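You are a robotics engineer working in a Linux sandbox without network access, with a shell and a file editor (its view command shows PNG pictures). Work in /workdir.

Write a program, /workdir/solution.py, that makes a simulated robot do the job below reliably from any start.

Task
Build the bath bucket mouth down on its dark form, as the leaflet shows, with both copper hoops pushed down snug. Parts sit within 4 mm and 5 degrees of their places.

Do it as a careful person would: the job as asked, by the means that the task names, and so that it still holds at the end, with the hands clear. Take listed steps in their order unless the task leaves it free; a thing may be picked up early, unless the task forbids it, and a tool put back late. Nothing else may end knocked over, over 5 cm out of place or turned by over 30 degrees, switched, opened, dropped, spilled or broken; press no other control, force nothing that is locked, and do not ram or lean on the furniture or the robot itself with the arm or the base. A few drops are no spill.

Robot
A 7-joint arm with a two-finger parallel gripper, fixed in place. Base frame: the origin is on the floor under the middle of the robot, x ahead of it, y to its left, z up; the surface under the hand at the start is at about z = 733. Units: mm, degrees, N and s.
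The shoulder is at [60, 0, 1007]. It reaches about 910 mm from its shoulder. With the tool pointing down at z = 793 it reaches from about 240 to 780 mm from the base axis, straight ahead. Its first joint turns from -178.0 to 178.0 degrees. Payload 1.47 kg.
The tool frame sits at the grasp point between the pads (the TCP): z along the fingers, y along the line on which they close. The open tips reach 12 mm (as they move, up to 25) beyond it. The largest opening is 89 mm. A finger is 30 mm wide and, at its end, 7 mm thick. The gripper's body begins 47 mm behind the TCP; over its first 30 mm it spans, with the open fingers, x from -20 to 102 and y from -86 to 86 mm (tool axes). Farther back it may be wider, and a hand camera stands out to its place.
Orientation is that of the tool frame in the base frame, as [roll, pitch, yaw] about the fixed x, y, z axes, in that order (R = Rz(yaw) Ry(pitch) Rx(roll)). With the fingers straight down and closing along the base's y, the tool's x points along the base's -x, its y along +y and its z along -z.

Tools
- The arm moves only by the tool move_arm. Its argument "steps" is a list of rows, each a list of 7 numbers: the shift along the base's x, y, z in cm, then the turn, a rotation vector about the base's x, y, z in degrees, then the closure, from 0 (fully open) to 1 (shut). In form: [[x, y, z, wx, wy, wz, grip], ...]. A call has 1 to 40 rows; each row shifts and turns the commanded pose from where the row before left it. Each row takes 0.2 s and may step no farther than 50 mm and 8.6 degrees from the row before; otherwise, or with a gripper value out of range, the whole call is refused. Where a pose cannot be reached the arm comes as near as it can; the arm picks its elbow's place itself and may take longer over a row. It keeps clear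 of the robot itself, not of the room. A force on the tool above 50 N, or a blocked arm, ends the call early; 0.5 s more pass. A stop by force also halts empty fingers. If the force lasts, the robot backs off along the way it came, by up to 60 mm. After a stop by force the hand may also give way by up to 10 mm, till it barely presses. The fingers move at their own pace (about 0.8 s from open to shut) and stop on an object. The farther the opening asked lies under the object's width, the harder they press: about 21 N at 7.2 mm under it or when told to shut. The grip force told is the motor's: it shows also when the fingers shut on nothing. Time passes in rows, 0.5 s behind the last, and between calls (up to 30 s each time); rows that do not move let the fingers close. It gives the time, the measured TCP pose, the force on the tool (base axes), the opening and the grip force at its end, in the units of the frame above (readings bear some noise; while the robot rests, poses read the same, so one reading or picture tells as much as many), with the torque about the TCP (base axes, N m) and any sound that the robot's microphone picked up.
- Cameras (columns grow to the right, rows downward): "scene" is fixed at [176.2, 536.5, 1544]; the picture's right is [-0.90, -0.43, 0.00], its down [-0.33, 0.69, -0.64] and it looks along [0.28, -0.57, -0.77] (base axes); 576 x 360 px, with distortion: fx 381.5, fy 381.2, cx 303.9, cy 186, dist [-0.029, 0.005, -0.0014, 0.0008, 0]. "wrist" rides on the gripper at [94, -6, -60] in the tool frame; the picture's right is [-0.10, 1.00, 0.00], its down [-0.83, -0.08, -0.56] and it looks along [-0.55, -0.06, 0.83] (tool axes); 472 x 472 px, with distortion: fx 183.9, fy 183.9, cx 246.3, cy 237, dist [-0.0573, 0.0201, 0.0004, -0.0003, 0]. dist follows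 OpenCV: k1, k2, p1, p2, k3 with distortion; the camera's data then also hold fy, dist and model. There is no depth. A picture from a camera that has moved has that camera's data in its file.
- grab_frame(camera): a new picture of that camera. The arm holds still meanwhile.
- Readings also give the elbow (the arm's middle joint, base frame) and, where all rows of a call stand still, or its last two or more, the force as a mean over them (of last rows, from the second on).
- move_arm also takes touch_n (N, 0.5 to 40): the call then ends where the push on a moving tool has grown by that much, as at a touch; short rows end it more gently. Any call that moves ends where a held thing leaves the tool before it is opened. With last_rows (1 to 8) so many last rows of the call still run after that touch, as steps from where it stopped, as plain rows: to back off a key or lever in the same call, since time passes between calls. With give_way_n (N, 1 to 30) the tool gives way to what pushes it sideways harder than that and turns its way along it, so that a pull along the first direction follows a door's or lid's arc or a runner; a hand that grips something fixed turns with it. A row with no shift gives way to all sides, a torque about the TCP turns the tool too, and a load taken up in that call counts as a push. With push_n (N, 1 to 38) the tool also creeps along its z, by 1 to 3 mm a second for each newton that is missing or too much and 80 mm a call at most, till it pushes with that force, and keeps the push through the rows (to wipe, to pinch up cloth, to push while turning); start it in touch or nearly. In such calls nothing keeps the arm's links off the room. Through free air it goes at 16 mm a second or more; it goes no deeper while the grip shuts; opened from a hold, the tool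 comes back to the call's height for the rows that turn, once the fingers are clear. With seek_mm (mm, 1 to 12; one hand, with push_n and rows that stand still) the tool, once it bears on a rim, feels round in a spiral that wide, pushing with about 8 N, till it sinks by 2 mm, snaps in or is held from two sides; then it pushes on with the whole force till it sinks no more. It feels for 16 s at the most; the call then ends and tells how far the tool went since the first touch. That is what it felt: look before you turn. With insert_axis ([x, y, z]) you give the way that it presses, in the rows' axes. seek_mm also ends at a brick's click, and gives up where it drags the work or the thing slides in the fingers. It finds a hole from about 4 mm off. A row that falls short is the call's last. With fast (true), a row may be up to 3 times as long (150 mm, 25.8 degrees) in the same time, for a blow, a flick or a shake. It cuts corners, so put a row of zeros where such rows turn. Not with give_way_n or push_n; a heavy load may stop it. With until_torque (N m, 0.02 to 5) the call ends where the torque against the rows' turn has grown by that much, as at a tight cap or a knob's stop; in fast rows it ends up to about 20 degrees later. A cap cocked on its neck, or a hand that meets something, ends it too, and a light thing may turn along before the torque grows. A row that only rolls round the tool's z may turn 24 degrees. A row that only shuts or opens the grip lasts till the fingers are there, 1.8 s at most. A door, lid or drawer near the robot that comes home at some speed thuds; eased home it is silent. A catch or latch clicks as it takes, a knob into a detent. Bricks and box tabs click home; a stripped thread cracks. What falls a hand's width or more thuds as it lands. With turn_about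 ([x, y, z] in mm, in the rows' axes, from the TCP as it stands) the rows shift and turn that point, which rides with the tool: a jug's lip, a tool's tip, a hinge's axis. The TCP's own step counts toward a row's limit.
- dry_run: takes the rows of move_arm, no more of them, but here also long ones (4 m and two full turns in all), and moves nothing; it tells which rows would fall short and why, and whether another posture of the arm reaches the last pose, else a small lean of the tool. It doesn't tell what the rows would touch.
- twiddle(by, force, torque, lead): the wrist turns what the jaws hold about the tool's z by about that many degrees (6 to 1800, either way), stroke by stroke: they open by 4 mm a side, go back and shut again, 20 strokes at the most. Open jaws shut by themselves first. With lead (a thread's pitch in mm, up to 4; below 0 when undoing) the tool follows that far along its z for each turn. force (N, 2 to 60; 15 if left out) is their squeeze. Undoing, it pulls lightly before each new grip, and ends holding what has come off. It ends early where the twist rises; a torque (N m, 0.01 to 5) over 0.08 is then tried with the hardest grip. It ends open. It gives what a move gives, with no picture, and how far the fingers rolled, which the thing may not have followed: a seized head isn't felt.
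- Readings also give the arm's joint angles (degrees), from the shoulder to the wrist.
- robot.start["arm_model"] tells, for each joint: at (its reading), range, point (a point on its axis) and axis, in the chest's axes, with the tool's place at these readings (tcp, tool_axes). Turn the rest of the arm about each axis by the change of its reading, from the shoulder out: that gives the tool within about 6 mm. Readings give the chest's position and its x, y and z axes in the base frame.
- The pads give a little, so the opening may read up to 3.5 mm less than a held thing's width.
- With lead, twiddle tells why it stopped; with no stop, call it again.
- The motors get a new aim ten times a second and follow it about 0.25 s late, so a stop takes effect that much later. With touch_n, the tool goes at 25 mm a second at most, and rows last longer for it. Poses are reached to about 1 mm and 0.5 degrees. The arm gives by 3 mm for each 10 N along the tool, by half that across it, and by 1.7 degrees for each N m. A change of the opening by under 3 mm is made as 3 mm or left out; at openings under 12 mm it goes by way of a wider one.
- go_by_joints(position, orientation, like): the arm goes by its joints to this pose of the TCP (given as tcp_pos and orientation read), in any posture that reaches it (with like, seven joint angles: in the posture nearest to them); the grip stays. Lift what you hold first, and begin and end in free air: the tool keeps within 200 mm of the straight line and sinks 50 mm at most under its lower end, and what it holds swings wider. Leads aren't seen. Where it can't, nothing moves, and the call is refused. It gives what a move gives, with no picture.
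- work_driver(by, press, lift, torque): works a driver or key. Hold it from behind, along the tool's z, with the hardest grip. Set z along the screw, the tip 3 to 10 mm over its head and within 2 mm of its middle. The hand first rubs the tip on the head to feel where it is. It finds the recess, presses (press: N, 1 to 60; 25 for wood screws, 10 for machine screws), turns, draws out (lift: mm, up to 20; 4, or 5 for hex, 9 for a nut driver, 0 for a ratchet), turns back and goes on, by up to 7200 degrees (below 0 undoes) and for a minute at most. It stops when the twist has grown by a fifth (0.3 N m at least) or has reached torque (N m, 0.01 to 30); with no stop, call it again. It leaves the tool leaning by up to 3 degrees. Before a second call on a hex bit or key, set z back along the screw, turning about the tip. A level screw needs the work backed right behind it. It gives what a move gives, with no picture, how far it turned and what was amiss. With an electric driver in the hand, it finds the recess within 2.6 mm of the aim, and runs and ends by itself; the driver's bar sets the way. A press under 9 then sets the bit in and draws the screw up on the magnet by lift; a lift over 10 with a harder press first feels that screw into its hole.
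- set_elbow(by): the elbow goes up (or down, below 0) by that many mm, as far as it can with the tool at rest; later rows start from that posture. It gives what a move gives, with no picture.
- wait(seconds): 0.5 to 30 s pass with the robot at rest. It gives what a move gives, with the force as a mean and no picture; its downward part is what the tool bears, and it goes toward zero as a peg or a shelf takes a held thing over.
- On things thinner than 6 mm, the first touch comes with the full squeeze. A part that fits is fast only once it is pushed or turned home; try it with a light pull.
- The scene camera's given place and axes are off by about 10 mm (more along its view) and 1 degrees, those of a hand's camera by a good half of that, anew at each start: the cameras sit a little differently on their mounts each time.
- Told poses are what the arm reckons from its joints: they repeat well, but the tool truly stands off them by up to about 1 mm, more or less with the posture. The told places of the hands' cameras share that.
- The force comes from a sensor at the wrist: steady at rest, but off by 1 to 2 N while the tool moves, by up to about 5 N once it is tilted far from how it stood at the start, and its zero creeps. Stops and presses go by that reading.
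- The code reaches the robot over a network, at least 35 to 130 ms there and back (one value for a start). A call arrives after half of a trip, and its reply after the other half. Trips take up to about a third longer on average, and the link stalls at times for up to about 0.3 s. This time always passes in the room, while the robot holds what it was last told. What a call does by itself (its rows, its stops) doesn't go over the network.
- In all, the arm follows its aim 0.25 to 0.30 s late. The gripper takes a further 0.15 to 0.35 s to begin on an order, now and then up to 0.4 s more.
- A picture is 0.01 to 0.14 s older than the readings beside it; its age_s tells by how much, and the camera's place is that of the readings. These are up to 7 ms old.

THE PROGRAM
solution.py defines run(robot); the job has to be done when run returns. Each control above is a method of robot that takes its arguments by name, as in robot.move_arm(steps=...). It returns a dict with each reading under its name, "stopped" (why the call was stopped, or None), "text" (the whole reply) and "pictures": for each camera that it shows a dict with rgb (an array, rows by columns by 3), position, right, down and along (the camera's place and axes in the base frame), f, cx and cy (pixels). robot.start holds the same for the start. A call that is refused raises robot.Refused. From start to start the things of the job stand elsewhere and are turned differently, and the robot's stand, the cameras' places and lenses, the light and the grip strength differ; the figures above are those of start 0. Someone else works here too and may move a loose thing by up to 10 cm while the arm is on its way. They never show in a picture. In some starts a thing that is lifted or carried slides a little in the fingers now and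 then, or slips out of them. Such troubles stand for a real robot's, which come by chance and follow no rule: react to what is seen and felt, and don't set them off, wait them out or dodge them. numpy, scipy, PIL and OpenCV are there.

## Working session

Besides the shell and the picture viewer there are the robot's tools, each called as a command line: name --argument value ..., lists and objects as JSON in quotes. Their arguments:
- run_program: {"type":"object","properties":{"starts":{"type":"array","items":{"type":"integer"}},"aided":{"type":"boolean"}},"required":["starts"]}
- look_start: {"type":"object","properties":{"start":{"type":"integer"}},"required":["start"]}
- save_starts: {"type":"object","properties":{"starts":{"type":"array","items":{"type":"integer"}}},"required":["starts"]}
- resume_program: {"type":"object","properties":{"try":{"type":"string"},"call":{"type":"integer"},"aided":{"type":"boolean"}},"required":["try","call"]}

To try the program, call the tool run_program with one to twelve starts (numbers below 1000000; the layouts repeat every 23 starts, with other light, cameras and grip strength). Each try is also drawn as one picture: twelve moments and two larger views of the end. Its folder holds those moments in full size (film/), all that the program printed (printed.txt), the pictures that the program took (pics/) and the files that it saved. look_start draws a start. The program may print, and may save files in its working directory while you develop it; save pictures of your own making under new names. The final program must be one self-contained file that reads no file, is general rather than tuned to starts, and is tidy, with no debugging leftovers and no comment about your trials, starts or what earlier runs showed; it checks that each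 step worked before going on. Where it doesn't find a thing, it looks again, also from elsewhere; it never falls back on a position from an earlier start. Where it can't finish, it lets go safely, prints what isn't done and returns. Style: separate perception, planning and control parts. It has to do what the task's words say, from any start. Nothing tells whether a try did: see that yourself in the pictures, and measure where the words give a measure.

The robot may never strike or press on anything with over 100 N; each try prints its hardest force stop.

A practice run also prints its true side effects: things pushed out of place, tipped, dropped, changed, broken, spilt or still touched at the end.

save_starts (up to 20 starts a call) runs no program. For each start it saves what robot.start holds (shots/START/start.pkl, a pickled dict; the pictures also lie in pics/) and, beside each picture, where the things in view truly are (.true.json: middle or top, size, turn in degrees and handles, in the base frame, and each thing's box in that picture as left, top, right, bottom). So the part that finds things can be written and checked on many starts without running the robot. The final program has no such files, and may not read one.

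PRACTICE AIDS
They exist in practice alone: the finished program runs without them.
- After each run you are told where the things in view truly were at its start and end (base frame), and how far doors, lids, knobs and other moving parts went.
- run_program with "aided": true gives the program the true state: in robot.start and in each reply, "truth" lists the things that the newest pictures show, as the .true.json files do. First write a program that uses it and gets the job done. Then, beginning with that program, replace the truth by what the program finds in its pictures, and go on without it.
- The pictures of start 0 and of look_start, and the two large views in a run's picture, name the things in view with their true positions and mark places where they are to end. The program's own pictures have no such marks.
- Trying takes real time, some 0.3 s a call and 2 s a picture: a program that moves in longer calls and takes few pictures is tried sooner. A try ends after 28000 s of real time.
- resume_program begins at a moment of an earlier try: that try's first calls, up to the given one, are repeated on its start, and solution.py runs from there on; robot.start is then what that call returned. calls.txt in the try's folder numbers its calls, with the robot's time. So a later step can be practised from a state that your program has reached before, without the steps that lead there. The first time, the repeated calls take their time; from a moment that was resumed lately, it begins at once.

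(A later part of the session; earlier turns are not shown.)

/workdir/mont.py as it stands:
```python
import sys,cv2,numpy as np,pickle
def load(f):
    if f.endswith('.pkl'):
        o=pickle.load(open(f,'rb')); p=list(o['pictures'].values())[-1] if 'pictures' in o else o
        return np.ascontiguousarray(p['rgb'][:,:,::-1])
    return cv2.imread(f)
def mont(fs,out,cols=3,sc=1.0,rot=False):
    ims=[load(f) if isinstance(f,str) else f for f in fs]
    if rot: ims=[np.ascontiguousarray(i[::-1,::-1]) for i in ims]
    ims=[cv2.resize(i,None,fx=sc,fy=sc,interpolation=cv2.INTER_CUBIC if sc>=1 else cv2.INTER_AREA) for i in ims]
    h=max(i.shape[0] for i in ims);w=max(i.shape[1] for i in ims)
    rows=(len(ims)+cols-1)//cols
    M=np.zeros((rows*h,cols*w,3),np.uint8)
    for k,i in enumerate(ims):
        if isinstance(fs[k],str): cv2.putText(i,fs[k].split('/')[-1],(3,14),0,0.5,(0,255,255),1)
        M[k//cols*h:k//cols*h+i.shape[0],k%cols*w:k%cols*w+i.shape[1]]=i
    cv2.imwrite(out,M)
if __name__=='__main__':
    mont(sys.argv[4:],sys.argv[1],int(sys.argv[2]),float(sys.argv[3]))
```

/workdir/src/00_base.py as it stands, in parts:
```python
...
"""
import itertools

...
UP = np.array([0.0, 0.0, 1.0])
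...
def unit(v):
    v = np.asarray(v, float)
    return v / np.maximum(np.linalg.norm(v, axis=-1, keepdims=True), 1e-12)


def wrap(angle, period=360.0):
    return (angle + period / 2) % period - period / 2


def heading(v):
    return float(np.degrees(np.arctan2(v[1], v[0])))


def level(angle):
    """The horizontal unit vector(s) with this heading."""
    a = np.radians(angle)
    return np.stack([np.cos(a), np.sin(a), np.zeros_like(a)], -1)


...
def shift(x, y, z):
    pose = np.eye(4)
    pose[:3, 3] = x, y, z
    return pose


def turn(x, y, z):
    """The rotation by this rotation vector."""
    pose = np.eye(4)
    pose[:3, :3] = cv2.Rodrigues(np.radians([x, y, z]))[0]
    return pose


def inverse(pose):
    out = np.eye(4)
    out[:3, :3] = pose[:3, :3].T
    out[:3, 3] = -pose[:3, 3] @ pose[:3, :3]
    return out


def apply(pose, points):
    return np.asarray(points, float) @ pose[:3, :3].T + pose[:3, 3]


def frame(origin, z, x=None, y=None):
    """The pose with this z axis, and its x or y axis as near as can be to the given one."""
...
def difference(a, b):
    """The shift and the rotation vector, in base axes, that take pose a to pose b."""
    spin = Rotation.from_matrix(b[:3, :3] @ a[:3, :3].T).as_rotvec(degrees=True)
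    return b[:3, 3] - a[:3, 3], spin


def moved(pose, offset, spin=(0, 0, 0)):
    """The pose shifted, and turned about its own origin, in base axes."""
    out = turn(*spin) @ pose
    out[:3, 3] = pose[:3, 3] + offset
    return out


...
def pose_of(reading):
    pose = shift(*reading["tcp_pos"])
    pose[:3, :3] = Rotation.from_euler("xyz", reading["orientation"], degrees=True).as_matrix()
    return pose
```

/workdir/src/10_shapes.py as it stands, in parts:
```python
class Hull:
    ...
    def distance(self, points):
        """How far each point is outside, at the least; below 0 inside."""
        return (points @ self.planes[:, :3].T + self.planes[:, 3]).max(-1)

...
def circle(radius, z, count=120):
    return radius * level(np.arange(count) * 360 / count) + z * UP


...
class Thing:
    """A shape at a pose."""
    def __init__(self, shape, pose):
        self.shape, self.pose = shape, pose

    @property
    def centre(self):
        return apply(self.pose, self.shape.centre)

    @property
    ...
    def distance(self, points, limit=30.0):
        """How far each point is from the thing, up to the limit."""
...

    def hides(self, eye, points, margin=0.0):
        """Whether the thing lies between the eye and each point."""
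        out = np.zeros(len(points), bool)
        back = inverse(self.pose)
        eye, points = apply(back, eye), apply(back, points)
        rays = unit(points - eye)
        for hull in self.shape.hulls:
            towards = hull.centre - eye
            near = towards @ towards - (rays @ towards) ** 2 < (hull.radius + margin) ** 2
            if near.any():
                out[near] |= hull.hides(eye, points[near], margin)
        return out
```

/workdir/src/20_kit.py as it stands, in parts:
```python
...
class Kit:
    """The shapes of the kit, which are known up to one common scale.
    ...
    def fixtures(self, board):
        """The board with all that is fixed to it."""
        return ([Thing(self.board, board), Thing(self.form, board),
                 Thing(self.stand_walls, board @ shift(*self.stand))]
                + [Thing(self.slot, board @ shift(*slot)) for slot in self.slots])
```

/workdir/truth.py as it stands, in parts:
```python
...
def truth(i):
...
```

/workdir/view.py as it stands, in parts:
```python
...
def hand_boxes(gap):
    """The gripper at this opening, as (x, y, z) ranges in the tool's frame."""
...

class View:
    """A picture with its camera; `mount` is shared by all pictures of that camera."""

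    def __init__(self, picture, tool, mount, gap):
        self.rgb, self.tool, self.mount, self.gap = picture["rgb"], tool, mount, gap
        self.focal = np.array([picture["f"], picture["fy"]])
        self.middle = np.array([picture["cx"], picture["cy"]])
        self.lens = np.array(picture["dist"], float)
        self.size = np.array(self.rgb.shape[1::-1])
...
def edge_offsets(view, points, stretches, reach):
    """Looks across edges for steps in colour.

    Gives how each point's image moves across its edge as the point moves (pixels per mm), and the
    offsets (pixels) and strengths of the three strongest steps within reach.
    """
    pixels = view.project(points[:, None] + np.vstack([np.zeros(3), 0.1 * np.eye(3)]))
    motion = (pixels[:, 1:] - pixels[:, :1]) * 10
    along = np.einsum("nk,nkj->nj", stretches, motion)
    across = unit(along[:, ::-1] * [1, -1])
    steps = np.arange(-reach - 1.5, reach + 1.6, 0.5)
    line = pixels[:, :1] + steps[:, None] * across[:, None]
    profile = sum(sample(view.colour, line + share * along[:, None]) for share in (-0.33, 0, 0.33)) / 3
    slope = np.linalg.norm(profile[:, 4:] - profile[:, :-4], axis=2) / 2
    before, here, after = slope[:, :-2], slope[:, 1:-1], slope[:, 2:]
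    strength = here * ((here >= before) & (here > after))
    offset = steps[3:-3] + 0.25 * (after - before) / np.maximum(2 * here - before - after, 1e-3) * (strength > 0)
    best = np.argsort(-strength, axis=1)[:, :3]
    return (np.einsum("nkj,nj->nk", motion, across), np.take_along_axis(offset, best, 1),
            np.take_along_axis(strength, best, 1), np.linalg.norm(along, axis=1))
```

View /workdir/v/a.png

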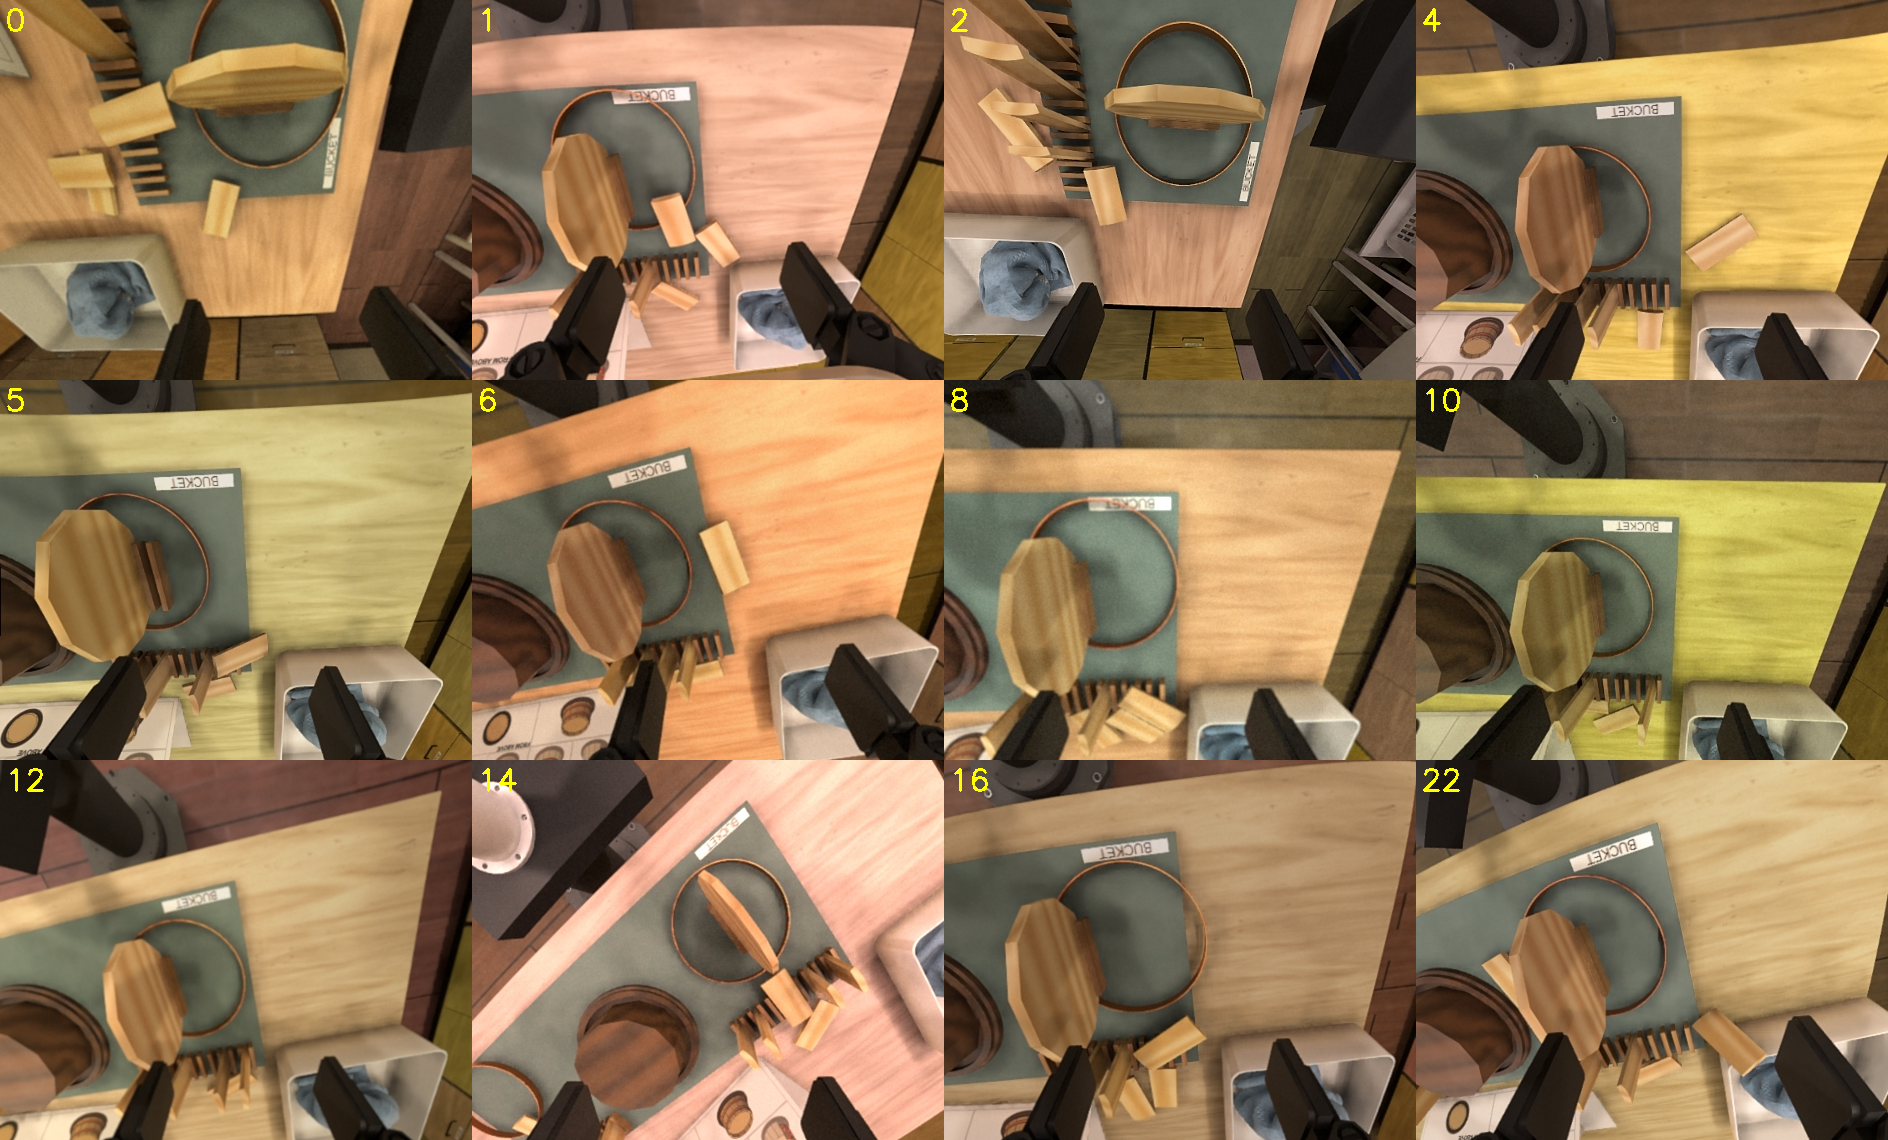

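```bash
cd /workdir; python3 - <<'EOF'
v=open('view.py').read()
i=v.index('class View:')
open('src/20_kit.py','a').write(v[:i])
EOF
cat > src/30_view.py <<'EOF'
# ======================================================================================
# Perception: pictures, and shapes fitted to their edges
# ======================================================================================


def sample(image, pixels):
    """The image's values at these pixels, however they are arranged."""
    flat = pixels.reshape(-1, 2)
    table = np.zeros((len(flat) // 512 + 1, 512, 2), np.float32)
    table.reshape(-1, 2)[:len(flat)] = flat
    values = cv2.remap(image, table, None, cv2.INTER_LINEAR, borderMode=cv2.BORDER_REPLICATE)
    return values.reshape(-1, *image.shape[2:])[:len(flat)].reshape(pixels.shape[:-1] + image.shape[2:])


class View:
    """A picture with its camera, which sits at `mount` on the `carrier`.

    All pictures of one camera share the same mount array, so a calibration corrects them all.
    """

    def __init__(self, picture, carrier, mount, tool, gap):
        self.rgb, self.carrier, self.mount = picture["rgb"], carrier, mount
        self.focal = np.array([picture["f"], picture.get("fy", picture["f"])])
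        self.middle = np.array([picture["cx"], picture["cy"]])
        self.lens = np.array(picture.get("dist", np.zeros(5)), float)
        self.size = np.array(self.rgb.shape[1::-1])
        opponents = np.float32([[0.33, 0.34, 0.33], [1, -1, 0], [0.4, 0.4, -0.8]])
        self.colour = cv2.GaussianBlur(self.rgb.astype(np.float32) @ opponents.T, (0, 0), 0.6)
        self.free = np.ones(self.rgb.shape[:2], np.uint8)
        for ranges in hand_boxes(gap):
            corners = apply(tool, list(itertools.product(*ranges)))
            cv2.fillConvexPoly(self.free, cv2.convexHull(np.int32(self.project(corners))), 0)
        self.free = cv2.erode(self.free, np.ones((9, 9), np.uint8), borderValue=0)

    @property
    def pose(self):
        return self.carrier @ self.mount

    @property
    def eye(self):
        return self.pose[:3, 3]

    def project(self, points):
        x, y, depth = np.moveaxis(apply(inverse(self.pose), points), -1, 0)
        depth = np.maximum(depth, 0.4 * np.sqrt(x * x + y * y) + 1e-6)
        x, y = x / depth, y / depth
        k1, k2, p1, p2, k3 = self.lens
        r = np.minimum(x * x + y * y, 1.2 * ((self.size / 2 / self.focal) ** 2).sum())
        gain = 1 + r * (k1 + r * (k2 + r * k3)) + 2 * (p1 * y + p2 * x)
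        return self.middle + self.focal * np.stack([x * gain + p2 * r, y * gain + p1 * r], -1)

    def rays(self, pixels):
        plain = (np.reshape(pixels, (-1, 1, 2)) - self.middle) / self.focal
        plain = cv2.undistortPointsIter(plain, np.eye(3), self.lens, None, None, (3, 30, 1e-6))[:, 0]
        return (unit(np.c_[plain, np.ones(len(plain))]) @ self.pose[:3, :3].T).reshape(*np.shape(pixels)[:-1], 3)

    def shows(self, pixels):
        at = np.clip(pixels + 0.5, 0, self.size - 1).astype(int)
        return self.free[at[..., 1], at[..., 0]] > 0

    @functools.cached_property
    def edge_map(self):
        """Per pixel: how near a clear edge is (0 to 1), and the unit vector across that edge."""
        smooth = cv2.GaussianBlur(self.colour, (0, 0), 0.6)
        dx, dy = (cv2.Scharr(smooth, -1, *order, scale=1 / 32) for order in ((1, 0), (0, 1)))
        xx, xy, yy = (dx * dx).sum(2), (dx * dy).sum(2), (dy * dy).sum(2)
        strength, angle = np.hypot(xx - yy, 2 * xy) ** 0.5, np.arctan2(2 * xy, xx - yy) / 2
        across = np.stack([np.cos(angle), np.sin(angle)], -1)
        grid = np.indices(angle.shape)[::-1].transpose(1, 2, 0)
        crest = strength >= np.maximum(sample(strength, grid + across), sample(strength, grid - across))
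        gap, nearest = ndimage.distance_transform_edt(~crest | (strength < 2.5), return_indices=True)
        strength, across = strength[tuple(nearest)], across[tuple(nearest)]
        nearness = np.exp(-gap ** 2 / 4.5) * strength ** 2 / (strength ** 2 + 16)
        return np.dstack([nearness, across]).astype(np.float32)

    def edge_support(self, starts, ends, count, others=()):
        """For points along straight edges: how well the picture bears them out, and if it shows them."""
        shares = ((np.arange(count) + 0.5) / count)[:, None]
        points = starts[..., None, :] + shares * (ends - starts)[..., None, :]
        pixels = self.project(points)
        shown = self.shows(pixels)
        for other in others:
            shown[shown] = ~other.hides(self.eye, points[shown], 1.5)
        at = pixels[shown].round().astype(int)
        found = self.edge_map[at[:, 1], at[:, 0]]
        along = np.broadcast_to(unit(pixels[..., -1:, :] - pixels[..., :1, :]), pixels.shape)[shown]
        support = np.zeros(shown.shape)
        support[shown] = found[:, 0] * np.exp(-(found[:, 1:] * along).sum(1) ** 2 / 0.08)
        return support, shown


def visible_edges(view, thing, others):
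    """The edge points of the thing that the view should show, and their stretches."""
    eye = view.eye
    places, stretches, first, second = thing.shape.edges.transpose(1, 0, 2)
    sight = unit(apply(inverse(thing.pose), eye) - places)
    a, b = (sight * first).sum(1), (sight * second).sum(1)
    crease = ((first * second).sum(1) < 0.7) & (np.minimum(a, b) > 0.15)
    chosen = np.flatnonzero((a * b < 0) | crease)
    points = apply(thing.pose, places[chosen] + 3 * sight[chosen])
    keep = view.shows(view.project(points))
    for other in others:
        if keep.any() and other.may_hide(eye, thing):
            keep[keep] = ~other.hides(eye, points[keep])
    return apply(thing.pose, places[chosen[keep]]), stretches[chosen[keep]] @ thing.pose[:3, :3].T


class EdgeMatch:
    """The steps in colour that the views show near the edges of some things.

    Per edge point: `gains` tells how its image moves across the edge as it moves (pixels per mm),
    `offsets` (pixels) and `strengths` describe the three strongest steps within reach.
    """

    def __init__(self, views, things, others, reach):
        parts = []
        for number, view in enumerate(views):
            points, stretches = map(np.vstack, zip(*(visible_edges(view, thing, others) for thing in things)))
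            parts.append((np.full(len(points), number), points, *self.look_across(view, points, stretches, reach)))
        self.numbers, self.points, self.gains, self.offsets, self.strengths, self.weights = map(
            np.concatenate, zip(*parts))

    @staticmethod
    def look_across(view, points, stretches, reach):
        pixels = view.project(points[:, None] + np.vstack([np.zeros(3), 0.1 * np.eye(3)]))
        motion = (pixels[:, 1:] - pixels[:, :1]) * 10
        along = np.einsum("nk,nkj->nj", stretches, motion)
        across = unit(along[:, ::-1] * [1, -1])
        steps = np.arange(-reach - 1.5, reach + 1.6, 0.5)
        line = pixels[:, :1] + steps[:, None] * across[:, None]
        profile = sum(sample(view.colour, line + share * along[:, None]) for share in (-0.33, 0, 0.33)) / 3
        slope = np.linalg.norm(profile[:, 4:] - profile[:, :-4], axis=2) / 2
        before, here, after = slope[:, :-2], slope[:, 1:-1], slope[:, 2:]
        peak = (here >= before) & (here > after)
        offset = steps[3:-3] + peak * 0.25 * (after - before) / np.maximum(2 * here - before - after, 1e-3)
        best = np.argsort(-here * peak, axis=1)[:, :3]
        return (np.einsum("nkj,nj->nk", motion, across), np.take_along_axis(offset, best, 1),
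                np.take_along_axis(here * peak, best, 1), np.minimum(np.linalg.norm(along, axis=1), 6) / 4)

    def agreement(self, moves, spread):
        clarity = self.strengths ** 2 / (self.strengths ** 2 + 16)
        return clarity * np.exp(-0.5 * ((self.offsets - moves) / spread) ** 2)

    def score(self):
        """The share of the expected edges that the pictures show."""
        return float(self.weights @ self.agreement(0, 0.7).max(1) / (self.weights.sum() + 3))

    def rigid_motion(self, origin):
        """How the images move as the points shift and turn about the origin, in base axes."""
        return np.c_[self.gains, np.radians(np.cross(self.points - origin, self.gains))]

    def solve(self, jacobian, spread, stiffness, rest=0.0):
        """The change of parameters that lays the edges on the steps, held by springs to `rest`."""
        change = np.zeros(jacobian.shape[1])
        for width in spread * np.array([1.6, 1.3, 1, 1, 1]):
            pull = self.agreement((jacobian @ change)[:, None], width)
            pull *= self.weights[:, None] / (pull.sum(1, keepdims=True) + 0.2)
            change = np.linalg.solve((jacobian.T * pull.sum(1)) @ jacobian + stiffness,
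                                     jacobian.T @ (pull * self.offsets).sum(1) + stiffness @ (rest + 0 * change))
        return change


ROUGH = ((7, 2.5), (4, 1.2), (3, 0.6), (2, 0.5))
FINE = ROUGH[1:]
LOOSE = (0.3,) * 6


def fit(views, thing, others=(), stages=FINE, stiffness=LOOSE):
    """The thing moved onto its edges, and its score.

    Stages are (reach, spread) in pixels. The stiffness holds it back along and about its own axes.
    """
    pose = thing.pose
    axes = np.kron(np.eye(2), pose[:3, :3])
    for reach, spread in stages:
        match = EdgeMatch(views, [Thing(thing.shape, pose)], others, reach)
        change = match.solve(match.rigid_motion(pose[:3, 3]), spread, axes * stiffness @ axes.T,
                             np.concatenate(difference(pose, thing.pose)))
        pose = moved(pose, change[:3], change[3:])
    found = Thing(thing.shape, pose)
    return found, EdgeMatch(views, [found], others, 2).score()


EOF
cat > src/31_board.py <<'EOF'
# ======================================================================================
# Perception: the board
# ======================================================================================


def board_colours(view):
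    """Masks of what looks like the cool board, the light table and the dark form."""
    red, green, blue = np.log(cv2.blur(view.rgb, (3, 3)).astype(np.float32) + 8).transpose(2, 0, 1)
    warmth, shade = red - (green + blue) / 2, np.percentile(red, 90) - red
    light, dim = shade < 0.35, (shade > 0.35) & (shade < 1.4)
    cool = warmth < np.percentile(warmth[dim], 3) + 0.13
    return dim & cool, light & ~cool, ~light & ~cool


def find_board(views, height):
    """The board's rough pose, its racks away from the robot, and how well the views agree on it."""
    cell = 10.0
    kit = Kit(1.0)
    axis = np.arange(-120, 121) * cell
    grid = np.stack([*np.meshgrid(axis, axis), np.full((len(axis),) * 2, height)], -1)
    maps = np.zeros((3, *grid.shape[:2]), np.float32)
    for view in views:
        for layer, mask, lift in zip(maps, board_colours(view), (0, 0, kit.deck)):
            pixels = view.project(grid + lift * UP)
            layer += (sample(mask.astype(np.float32), pixels) - 0.4) * view.shows(pixels) / len(views)
    patch = grid[73:-73, 73:-73] - (height + 1) * UP
    radius = np.hypot(patch[..., 0], patch[..., 1])
    in_reach = np.hypot(grid[..., 0], grid[..., 1]) < 800
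    found = []
    for yaw in np.arange(0, 360, 2.5):
        outside = kit.board.hulls[0].distance(apply(turn(0, 0, -yaw), patch))
        masks = (outside < 0) & (radius > 112), (outside > 0) & (outside < 40), 3.0 * (radius < 80)
        score = sum(cv2.filter2D(layer, -1, np.float32(mask), borderType=cv2.BORDER_CONSTANT)
                    for layer, mask in zip(maps, masks)) * in_reach * (grid @ level(yaw) > 0)
        at = np.unravel_index(score.argmax(), score.shape)
        found.append((score[at] / sum(mask.sum() for mask in masks), yaw, at))
    score, yaw, at = max(found)
    return shift(*grid[at]) @ turn(0, 0, yaw), score


def calibrate(views, board):
    """Fits the board's pose, the kit's scale and, in place, the camera's mount to the views."""
    kit, mount = Kit(1.0), views[0].mount
    for reach, spread in ((20, 8), (14, 5), (9, 3), (6, 1.8), (4, 1), (3, 0.6), (2, 0.45), (2, 0.45)):
        things = kit.fixtures(board)[:2 if spread > 1 else None]
        match = EdgeMatch(views, things, things[1:2], reach)
        if spread > 2:
            match.strengths *= match.strengths > 0.6 * match.strengths[:, :1]
        jacobian = np.zeros((len(match.points), 11))
        jacobian[:, :4] = match.rigid_motion(board[:3, 3])[:, [0, 1, 2, 5]]
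        jacobian[:, 4] = ((match.points - board[:3, 3]) * match.gains).sum(1) / 100
        for number, view in enumerate(views):
            own = match.numbers == number
            jacobian[own, 5:] = -match.rigid_motion(view.eye)[own] @ np.kron(np.eye(2), view.pose[:3, :3])
        change = match.solve(jacobian, spread, np.diag([1] * 5 + [3] * 3 + [100] * 3) * spread)
        board = moved(board, change[:3], change[3] * UP)
        kit = Kit(kit.scale * (1 + change[4] / 100))
        mount[:] = mount @ shift(*change[5:8]) @ turn(*change[8:])
    return kit, board, match.score()


EOF
sed -i 's/^import itertools/import functools\nimport itertools/' src/00_base.py
python3 - <<'EOF'
p='/workdir/src/10_shapes.py'; s=open(p).read()
s=s.replace('''        self.shape, self.pose = shape, pose

    @property
    def centre(self):
        return apply(self.pose, self.shape.centre)
''','''        self.shape, self.pose = shape, pose
        self.centre = apply(pose, shape.centre)
''')
s=s.replace('''    def hides(self, eye, points, margin=0.0):
        """Whether the thing''','''    def may_hide(self, eye, other):
        ray, towards = other.centre - eye, self.centre - eye
        aside = towards - ray * min(max(towards @ ray / (ray @ ray), 0), 1)
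        return aside @ aside < (self.shape.radius + other.shape.radius) ** 2

    def hides(self, eye, points, margin=0.0):
        """Whether the thing''')
open(p,'w').write(s)
EOF
cat > lib.py <<'EOF'
import os; os.environ['OPENBLAS_NUM_THREADS']='1'
import glob,pickle,sys,time
for _f in sorted(glob.glob('/workdir/src/*.py')): exec(compile(open(_f).read(),_f,'exec'))
from truth import truth
from mont import mont
np.set_printoptions(precision=2,suppress=True,linewidth=200); cv2.setNumThreads(1)
def load_views(d,mount=None,names=None):
    L=[l for l in pickle.load(open(f'{d}/log.pkl','rb')) if l['cam']=='wrist' and (names is None or l['name'] in names)]
    if mount is None:
        m=np.mean([inverse(l['pose'])@frame(l['pic']['position'],l['pic']['along'],x=l['pic']['right']) for l in L],0); mount=frame(m[:3,3],m[:3,2],x=m[:3,0])
    return [View(l['pic'],l['pose'],mount,l['pose'],l['gap']) for l in L]
def draw(v,things,others=(),sc=2,centre=None,size=120,gamma=.8):
    x,y,w,h=0,0,*v.size
    if centre is not None:
        x,y=np.clip(v.project(np.array(centre,float))-size/2,0,v.size-size).astype(int); w=h=size
    im=cv2.resize((255*(v.rgb[y:y+h,x:x+w,::-1]/255.)**gamma).astype(np.uint8),None,fx=sc,fy=sc,interpolation=cv2.INTER_CUBIC)
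    for k,t in enumerate(things):
        for p in (v.project(visible_edges(v,t,[o for o in others if o is not t])[0])-[x,y]+.5)*sc-.5: cv2.circle(im,tuple(np.int32(np.round(p))),1,[(255,0,0),(0,160,0),(255,0,255),(0,0,255)][k%4],-1)
    return im
EOF
cat > t.py <<'EOF'
from lib import *
from multiprocessing import Pool
def a(i):
    s=pickle.load(open(f'shots/{i}/start.pkl','rb')); T=pose_of(s)
    V=[View(p,T,inverse(T)@frame(p['position'],p['along'],x=p['right']),T,89) for p in s['pictures'].values()]
    f=[x for x in truth(i) if 'form' in x['name']]; out=[]
    for vs in (V,V[1:]):
        B,sc=find_board(vs,740)
        out.append('%.2f %s'%(sc,np.r_[B[:2,3]-f[0]['centre'][:2],wrap(heading(B[:,0])-f[0]['yaw']-90)].round() if f else ''))
    return f'{i} '+' '.join(out)
def b(i):
    V=load_views(f'runs/006_start{i}'); m0=V[0].mount.copy(); t=time.time()
    B,sc=find_board(V[:2],740); kit,B,s=calibrate(V,B)
    f=[x for x in truth(i) if 'form' in x['name']][0]
    pickle.dump((kit.scale,B,V[0].mount),open(f'runs/006_start{i}/cal.pkl','wb'))
    return f"{i} {sc:.2f} {s:.2f} {np.r_[B[:2,3]-f['centre'][:2],B[2,3]-f['foot_top_z'][0],wrap(heading(B[:,0])-f['yaw']-90),kit.scale*224.8-f['size'][0]]} {kit.scale:.4f} {np.r_[difference(np.eye(4),inverse(m0)@V[0].mount)]} {time.time()-t:.1f}"
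with Pool(2) as p:
    print('\n'.join(p.map(b,[0,1,2,4,5,6,8,10,12,16,22])))
    print('\n'.join(p.map(a,[1,4,13,14,25,31,36,46])))
EOF
time python3 t.py
```

```text
0 0.27 0.53 [-0.28 -0.69 -0.92 -0.47  0.23] 0.9885 [-4.39 -4.12  8.49  0.17 -0.07  0.2 ] 2.2
1 0.22 0.56 [-0.17  0.29  1.34 -0.36  0.15] 1.0105 [ 2.87  7.75 -2.04 -0.55 -0.11  0.07] 2.2
2 0.27 0.62 [ 0.11  0.92 -0.45  0.65  0.05] 1.0145 [-1.74 -3.67  6.84  0.24 -0.16 -0.5 ] 2.2
4 0.32 0.57 [0.03 0.61 0.29 0.1  0.32] 1.0423 [ 1.19 -2.59 -0.09 -0.08  0.1  -0.15] 2.2
5 0.30 0.56 [-0.12  1.05  0.62  0.34  0.07] 0.9923 [-1.49 -2.49 -3.26  0.02  0.1  -0.18] 2.2
6 0.26 0.55 [-0.77  0.52 -0.56  0.21 -0.04] 0.9784 [-11.56  -3.65  -3.65  -0.38  -0.49  -0.1 ] 2.1
8 0.26 0.50 [ 0.47 -0.18  0.11  0.38  0.16] 1.0505 [ 5.1   0.02 -2.53 -0.45  0.11  0.18] 2.3
10 0.27 0.57 [-0.41 -0.08  0.19  0.46  0.5 ] 1.0387 [ 4.28 -2.01 12.73  0.48 -0.23 -0.07] 2.3
12 0.31 0.51 [ 0.07 -0.39  0.23 -0.12  0.18] 1.0328 [-4.02  1.83 -3.93  0.41 -0.14  0.31] 2.3
16 0.29 0.52 [ 0.07 -0.97 -1.02 -0.16  0.16] 1.0283 [  1.01   2.66 -13.23  -0.55  -0.28  -0.05] 2.2
22 0.27 0.57 [ 1.15 -0.17  1.77 -0.35 -0.02] 1.0364 [ 2.75  5.12  4.9  -0.57 -0.12  0.03] 2.2
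1 0.25 [-13.   7.   0.] 0.23 [-13.   7.   0.]
4 0.24 [-29.   3.  -2.] 0.27 [-19.   3.  -2.]
13 0.25 [ 0. -8. -0.] 0.22 [10. -8. -0.]
14 0.25 [ 0. 15. -2.] 0.25 [10.  5. -2.]
25 0.14 [ -9. -12.  -2.] 0.13 [ 1. 18.  1.]
31 0.25 [-18.  38.  -1.] 0.32 [-8.  8.  2.]
36 0.24 [10.  2. -0.] 0.22 [10.  2. -0.]
46 0.23 [-3.  6. -0.] 0.17 [-3.  6. -3.]
real	0m23.360s
user	0m43.887s
sys	0m0.198s
```

```bash
cd /workdir && ls && cat src/00_base.py src/10_shapes.py src/20_kit.py
```

```text
ba.py
board.py
common.py
exp.py
geo.pkl
geo.py
gm.py
he0.pkl
kin.py
lib.py
mont.py
pics
runs
shots
solution.py
src
start0
survey_prog.py
t.py
truth.py
v
view.py
"""Builds a stave bucket mouth down on its form: bottom, twelve staves, two hoops.

Lengths are in mm, angles in degrees and forces in N. A pose is a 4 x 4 matrix in the base frame.
"""
import functools
import itertools

import cv2
import numpy as np
from scipy import ndimage
from scipy.spatial import ConvexHull
from scipy.spatial.transform import Rotation

# ======================================================================================
# Geometry
# ======================================================================================

UP = np.array([0.0, 0.0, 1.0])


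class Trouble(Exception):
    """A step did not work out."""


def unit(v):
    v = np.asarray(v, float)
    return v / np.maximum(np.linalg.norm(v, axis=-1, keepdims=True), 1e-12)


def wrap(angle, period=360.0):
    return (angle + period / 2) % period - period / 2


def heading(v):
    return float(np.degrees(np.arctan2(v[1], v[0])))


def level(angle):
    """The horizontal unit vector(s) with this heading."""
    a = np.radians(angle)
    return np.stack([np.cos(a), np.sin(a), np.zeros_like(a)], -1)


def angle_between(a, b):
    return float(np.degrees(np.arccos(np.clip(unit(a) @ unit(b), -1, 1))))


def shift(x, y, z):
    pose = np.eye(4)
    pose[:3, 3] = x, y, z
    return pose


def turn(x, y, z):
    """The rotation by this rotation vector."""
    pose = np.eye(4)
    pose[:3, :3] = cv2.Rodrigues(np.radians([x, y, z]))[0]
    return pose


def inverse(pose):
    out = np.eye(4)
    out[:3, :3] = pose[:3, :3].T
    out[:3, 3] = -pose[:3, 3] @ pose[:3, :3]
    return out


def apply(pose, points):
    return np.asarray(points, float) @ pose[:3, :3].T + pose[:3, 3]


def frame(origin, z, x=None, y=None):
    """The pose with this z axis, and its x or y axis as near as can be to the given one."""
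    z = unit(z)
    y = unit(np.cross(z, x if y is None else np.cross(y, z)))
    pose = np.eye(4)
    pose[:3] = np.column_stack([np.cross(y, z), y, z, origin])
    return pose


def difference(a, b):
    """The shift and the rotation vector, in base axes, that take pose a to pose b."""
    spin = Rotation.from_matrix(b[:3, :3] @ a[:3, :3].T).as_rotvec(degrees=True)
    return b[:3, 3] - a[:3, 3], spin


def moved(pose, offset, spin=(0, 0, 0)):
    """The pose shifted, and turned about its own origin, in base axes."""
    out = turn(*spin) @ pose
    out[:3, 3] = pose[:3, 3] + offset
    return out


def between(a, b, step, step_angle):
    """Evenly spaced poses on the straight way from a (left out) to b."""
    offset, spin = difference(a, b)
    count = int(np.ceil(max(np.linalg.norm(offset) / step, np.linalg.norm(spin) / step_angle, 1)))
    return [moved(a, offset * k / count, spin * k / count) for k in range(1, count + 1)]


def pose_of(reading):
    pose = shift(*reading["tcp_pos"])
    pose[:3, :3] = Rotation.from_euler("xyz", reading["orientation"], degrees=True).as_matrix()
    return pose


class Hull:
    """A convex body."""

    def __init__(self, corners):
        self.corners = np.asarray(corners, float)
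        self.planes = np.unique(np.round(ConvexHull(self.corners).equations, 4), axis=0)
        self.centre = (self.corners.min(0) + self.corners.max(0)) / 2
        self.radius = np.linalg.norm(self.corners - self.centre, axis=1).max()

    def distance(self, points):
        """How far each point is outside, at the least; below 0 inside."""
        return (points @ self.planes[:, :3].T + self.planes[:, 3]).max(-1)

    def hides(self, eye, points, margin):
        """Whether the body, grown by the margin, lies between the eye and each point."""
        start = self.planes[:, :3] @ eye + self.planes[:, 3] - margin
        slope = (points - eye) @ self.planes[:, :3].T + 1e-9
        cross = -start / slope
        return np.where(slope < 0, cross, 0).max(1, initial=0) < np.where(slope > 0, cross, 1).min(1, initial=1)


class Shape:
    """Convex bodies, and points along their edges.

    An edge point is four vectors: its place, the stretch of edge that it stands for, and the
    normals of the two faces that meet there.
    """

    def __init__(self, hulls, edges):
        self.hulls, self.edges = hulls, edges
        self.corners = np.vstack([hull.corners for hull in hulls])
        self.centre = (self.corners.min(0) + self.corners.max(0)) / 2
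        self.radius = np.linalg.norm(self.corners - self.centre, axis=1).max()

    def __add__(self, other):
        return Shape(self.hulls + other.hulls, np.concatenate([self.edges, other.edges]))


def loft_edges(lower, upper, spacing):
    """The edge points of the body between two like polygons that run counter-clockwise."""
    sides = unit(np.cross(np.roll(lower, -1, 0) - lower, upper - lower))
    lid = unit(np.cross(upper[1] - upper[0], upper[-1] - upper[0]))
    lid *= np.sign(lid @ (upper[0] - lower[0]))
    edges = []
    for k in range(len(lower)):
        for a, b, face in ((lower[k - 1], lower[k], -lid), (upper[k - 1], upper[k], lid),
                           (lower[k], upper[k], sides[k])):
            count = max(1, round(np.linalg.norm(b - a) / spacing))
            edges += [(a + (b - a) * (i + 0.5) / count, (b - a) / count, sides[k - 1], face)
                      for i in range(count)]
    return np.array(edges)


def loft(lower, upper, spacing=4.0):
    return Shape([Hull(np.vstack([lower, upper]))], loft_edges(lower, upper, spacing))


def box(xs, ys, zs, spacing=4.0):
    lower, upper = (np.array([(xs[0], ys[0], z), (xs[1], ys[0], z), (xs[1], ys[1], z),
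                              (xs[0], ys[1], z)], float) for z in zs)
    return loft(lower, upper, spacing)


def circle(radius, z, count=120):
    return radius * level(np.arange(count) * 360 / count) + z * UP


def dodecagon(apothem, z):
    return apothem / np.cos(np.radians(15)) * level(15 + 30 * np.arange(12)) + z * UP


def ring(inner, outer, zs):
    """A ring with these (lower, upper) radii and heights."""
    inside, outside = ([circle(r, z) for r, z in zip(radii, zs)] for radii in (inner, outer))
    edges = [loft_edges(*outside, 20), loft_edges(inside[0][::-1], inside[1][::-1], 20)]
    hulls = [Hull([rim[i] for rim in inside + outside for i in (k - 5, k)]) for k in range(0, 120, 5)]
    return Shape(hulls, np.concatenate(edges))


class Thing:
    """A shape at a pose."""

    def __init__(self, shape, pose):
        self.shape, self.pose = shape, pose
        self.centre = apply(pose, shape.centre)

    @property
    def corners(self):
        return apply(self.pose, self.shape.corners)

    def distance(self, points, limit=30.0):
        """How far each point is from the thing, up to the limit."""
        out = np.full(len(points), limit)
        near = np.flatnonzero(((points - self.centre) ** 2).sum(1) < (self.shape.radius + limit) ** 2)
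        if len(near):
            local = apply(inverse(self.pose), points[near])
            inside = ((local > self.shape.corners.min(0) - limit)
                      & (local < self.shape.corners.max(0) + limit)).all(1)
            if inside.any():
                gaps = [hull.distance(local[inside]) for hull in self.shape.hulls]
                out[near[inside]] = np.min(gaps, 0, initial=limit)
        return out

    def may_hide(self, eye, other):
        ray, towards = other.centre - eye, self.centre - eye
        aside = towards - ray * min(max(towards @ ray / (ray @ ray), 0), 1)
        return aside @ aside < (self.shape.radius + other.shape.radius) ** 2

    def hides(self, eye, points, margin=0.0):
        """Whether the thing lies between the eye and each point."""
        out = np.zeros(len(points), bool)
        back = inverse(self.pose)
        eye, points = apply(back, eye), apply(back, points)
        rays = unit(points - eye)
        for hull in self.shape.hulls:
            towards = hull.centre - eye
            near = towards @ towards - (rays @ towards) ** 2 < (hull.radius + margin) ** 2
            if near.any():
                out[near] |= hull.hides(eye, points[near], margin)
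        return out


# ======================================================================================
# The kit and the hand
# ======================================================================================

STAVES = 12
LEAN = 4.95


class Kit:
    """The shapes of the kit, which are known up to one common scale.

    The board's frame lies under the form's middle, with x towards the racks. A stave's frame lies
    in its middle, with x out of its round face and z along that face to the narrow end.
    """

    def __init__(self, scale):
        s = self.scale = scale
        self.floor, self.lip, self.deck, self.rim = s * np.array([11.4, 20.0, 84.7, 111.4])
        self.board_thickness = 8.5 * s
        self.stave_thickness, self.stave_length = 10.3 * s, 100.4 * s
        self.bottom_apothem, self.bottom_thickness = 77.1 * s, 9.5 * s
        self.hoop_radii, self.hoop_wall, self.hoop_height = s * np.array([93.7, 89.5]), 2.6 * s, 15.2 * s
        self.slots = [s * np.array([104.6, side * (166.7 + 38.06 * k), 0])
                      for side in (-1, 1) for k in range(6)]
        self.stand = s * np.array([-57.0, 261.7, 0])

        self.board = box(*s * np.array([(-180.7, 142.6), (-390.1, 390.1), (-8.5, 0)]), spacing=10)
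        self.form = (loft(s * dodecagon(84.6, 11.4), s * dodecagon(78.25, 84.7))
                     + loft(s * circle(112.3, 0, 60), s * circle(112.3, 11.4, 60), spacing=8)
                     + ring(*s * np.array([(96.4, 96.4), (106.6, 106.6), (11.4, 20.0)])))
        self.slot = self.wall_pair(26.2, 6.65, 14.15, 18.5)
        self.stand_walls = self.wall_pair(47.4, 5.3, 12.8, 27.0)
        self.bottom = loft(s * dodecagon(77.1, -4.75), s * dodecagon(77.1, 4.75))
        self.stave = loft(self.stave_end(-50), self.stave_end(50))
        self.hoops = [self.hoop(radius) for radius in self.hoop_radii]

    def wall_pair(self, half_length, inner, outer, height):
        walls = [box(*self.scale * np.array([(-half_length, half_length), ys, (0, height)]), spacing=7)
                 for ys in ((inner, outer), (-outer, -inner))]
        return walls[0] + walls[1]

    def stave_end(self, z):
        flat = 79.3 - z * np.tan(np.radians(LEAN))
        half = flat * np.tan(np.radians(15))
        outline = np.vstack([(flat, -half, 0), (flat + 10.3) * level(np.linspace(-15, 15, 7)), (flat, half, 0)])
        return self.scale * apply(turn(0, LEAN, 0), outline + (-84.45, 0, z))

    def hoop(self, radius):
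        zs = np.array([-0.5, 0.5]) * self.hoop_height
        radii = radius - zs * np.tan(np.radians(LEAN))
        return ring(radii - self.hoop_wall / 2, radii + self.hoop_wall / 2, zs)

    def stave_width(self, z):
        return 46.4 * self.scale - 0.0447 * z

    def outer_radius(self, height):
        """The finished bucket's radius at this height over the board."""
        return 95.0 * self.scale - (height - self.floor) * np.tan(np.radians(LEAN))

    def seat(self, number):
        """Where this stave belongs, in the board's frame; the leaflet starts in front."""
        return (turn(0, 0, 180 + 360 / STAVES * number) @ shift(85.5 * self.scale, 0, 61.4 * self.scale)
                @ turn(0, -LEAN, 0))

    def fixtures(self, board):
        """The board with all that is fixed to it."""
        return ([Thing(self.board, board), Thing(self.form, board),
                 Thing(self.stand_walls, board @ shift(*self.stand))]
                + [Thing(self.slot, board @ shift(*slot)) for slot in self.slots])


def fingertip(gap):
    """How far the tips reach beyond the TCP at this opening."""
    return float(np.sqrt(55.0 ** 2 - (gap / 2 - 9) ** 2) - 30)


def hand_boxes(gap):
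    """The gripper at this opening, as (x, y, z) ranges in the tool's frame."""
    tip, pad = fingertip(gap), gap / 2
    finger = [((-15, 15), (pad, pad + 7), (tip - 12, tip)),
              ((-16, 16), (pad, pad + 13), (tip - 42, tip - 12)),
              ((-16, 16), (pad * 0.7, pad + 20), (tip - 56, tip - 42)),
              ((-16, 16), (pad * 0.4, pad + 33), (tip - 64, tip - 56)),
              ((-16, 16), (0, 52 + 0.78 * pad), (-85, tip - 64))]
    mirrored = [(xs, (-ys[1], -ys[0]), zs) for xs, ys, zs in finger]
    return finger + mirrored + [((-28, 28), (-51, 51), (-82, -46)), ((-60, 38), (-51, 51), (-175, -82))]
```

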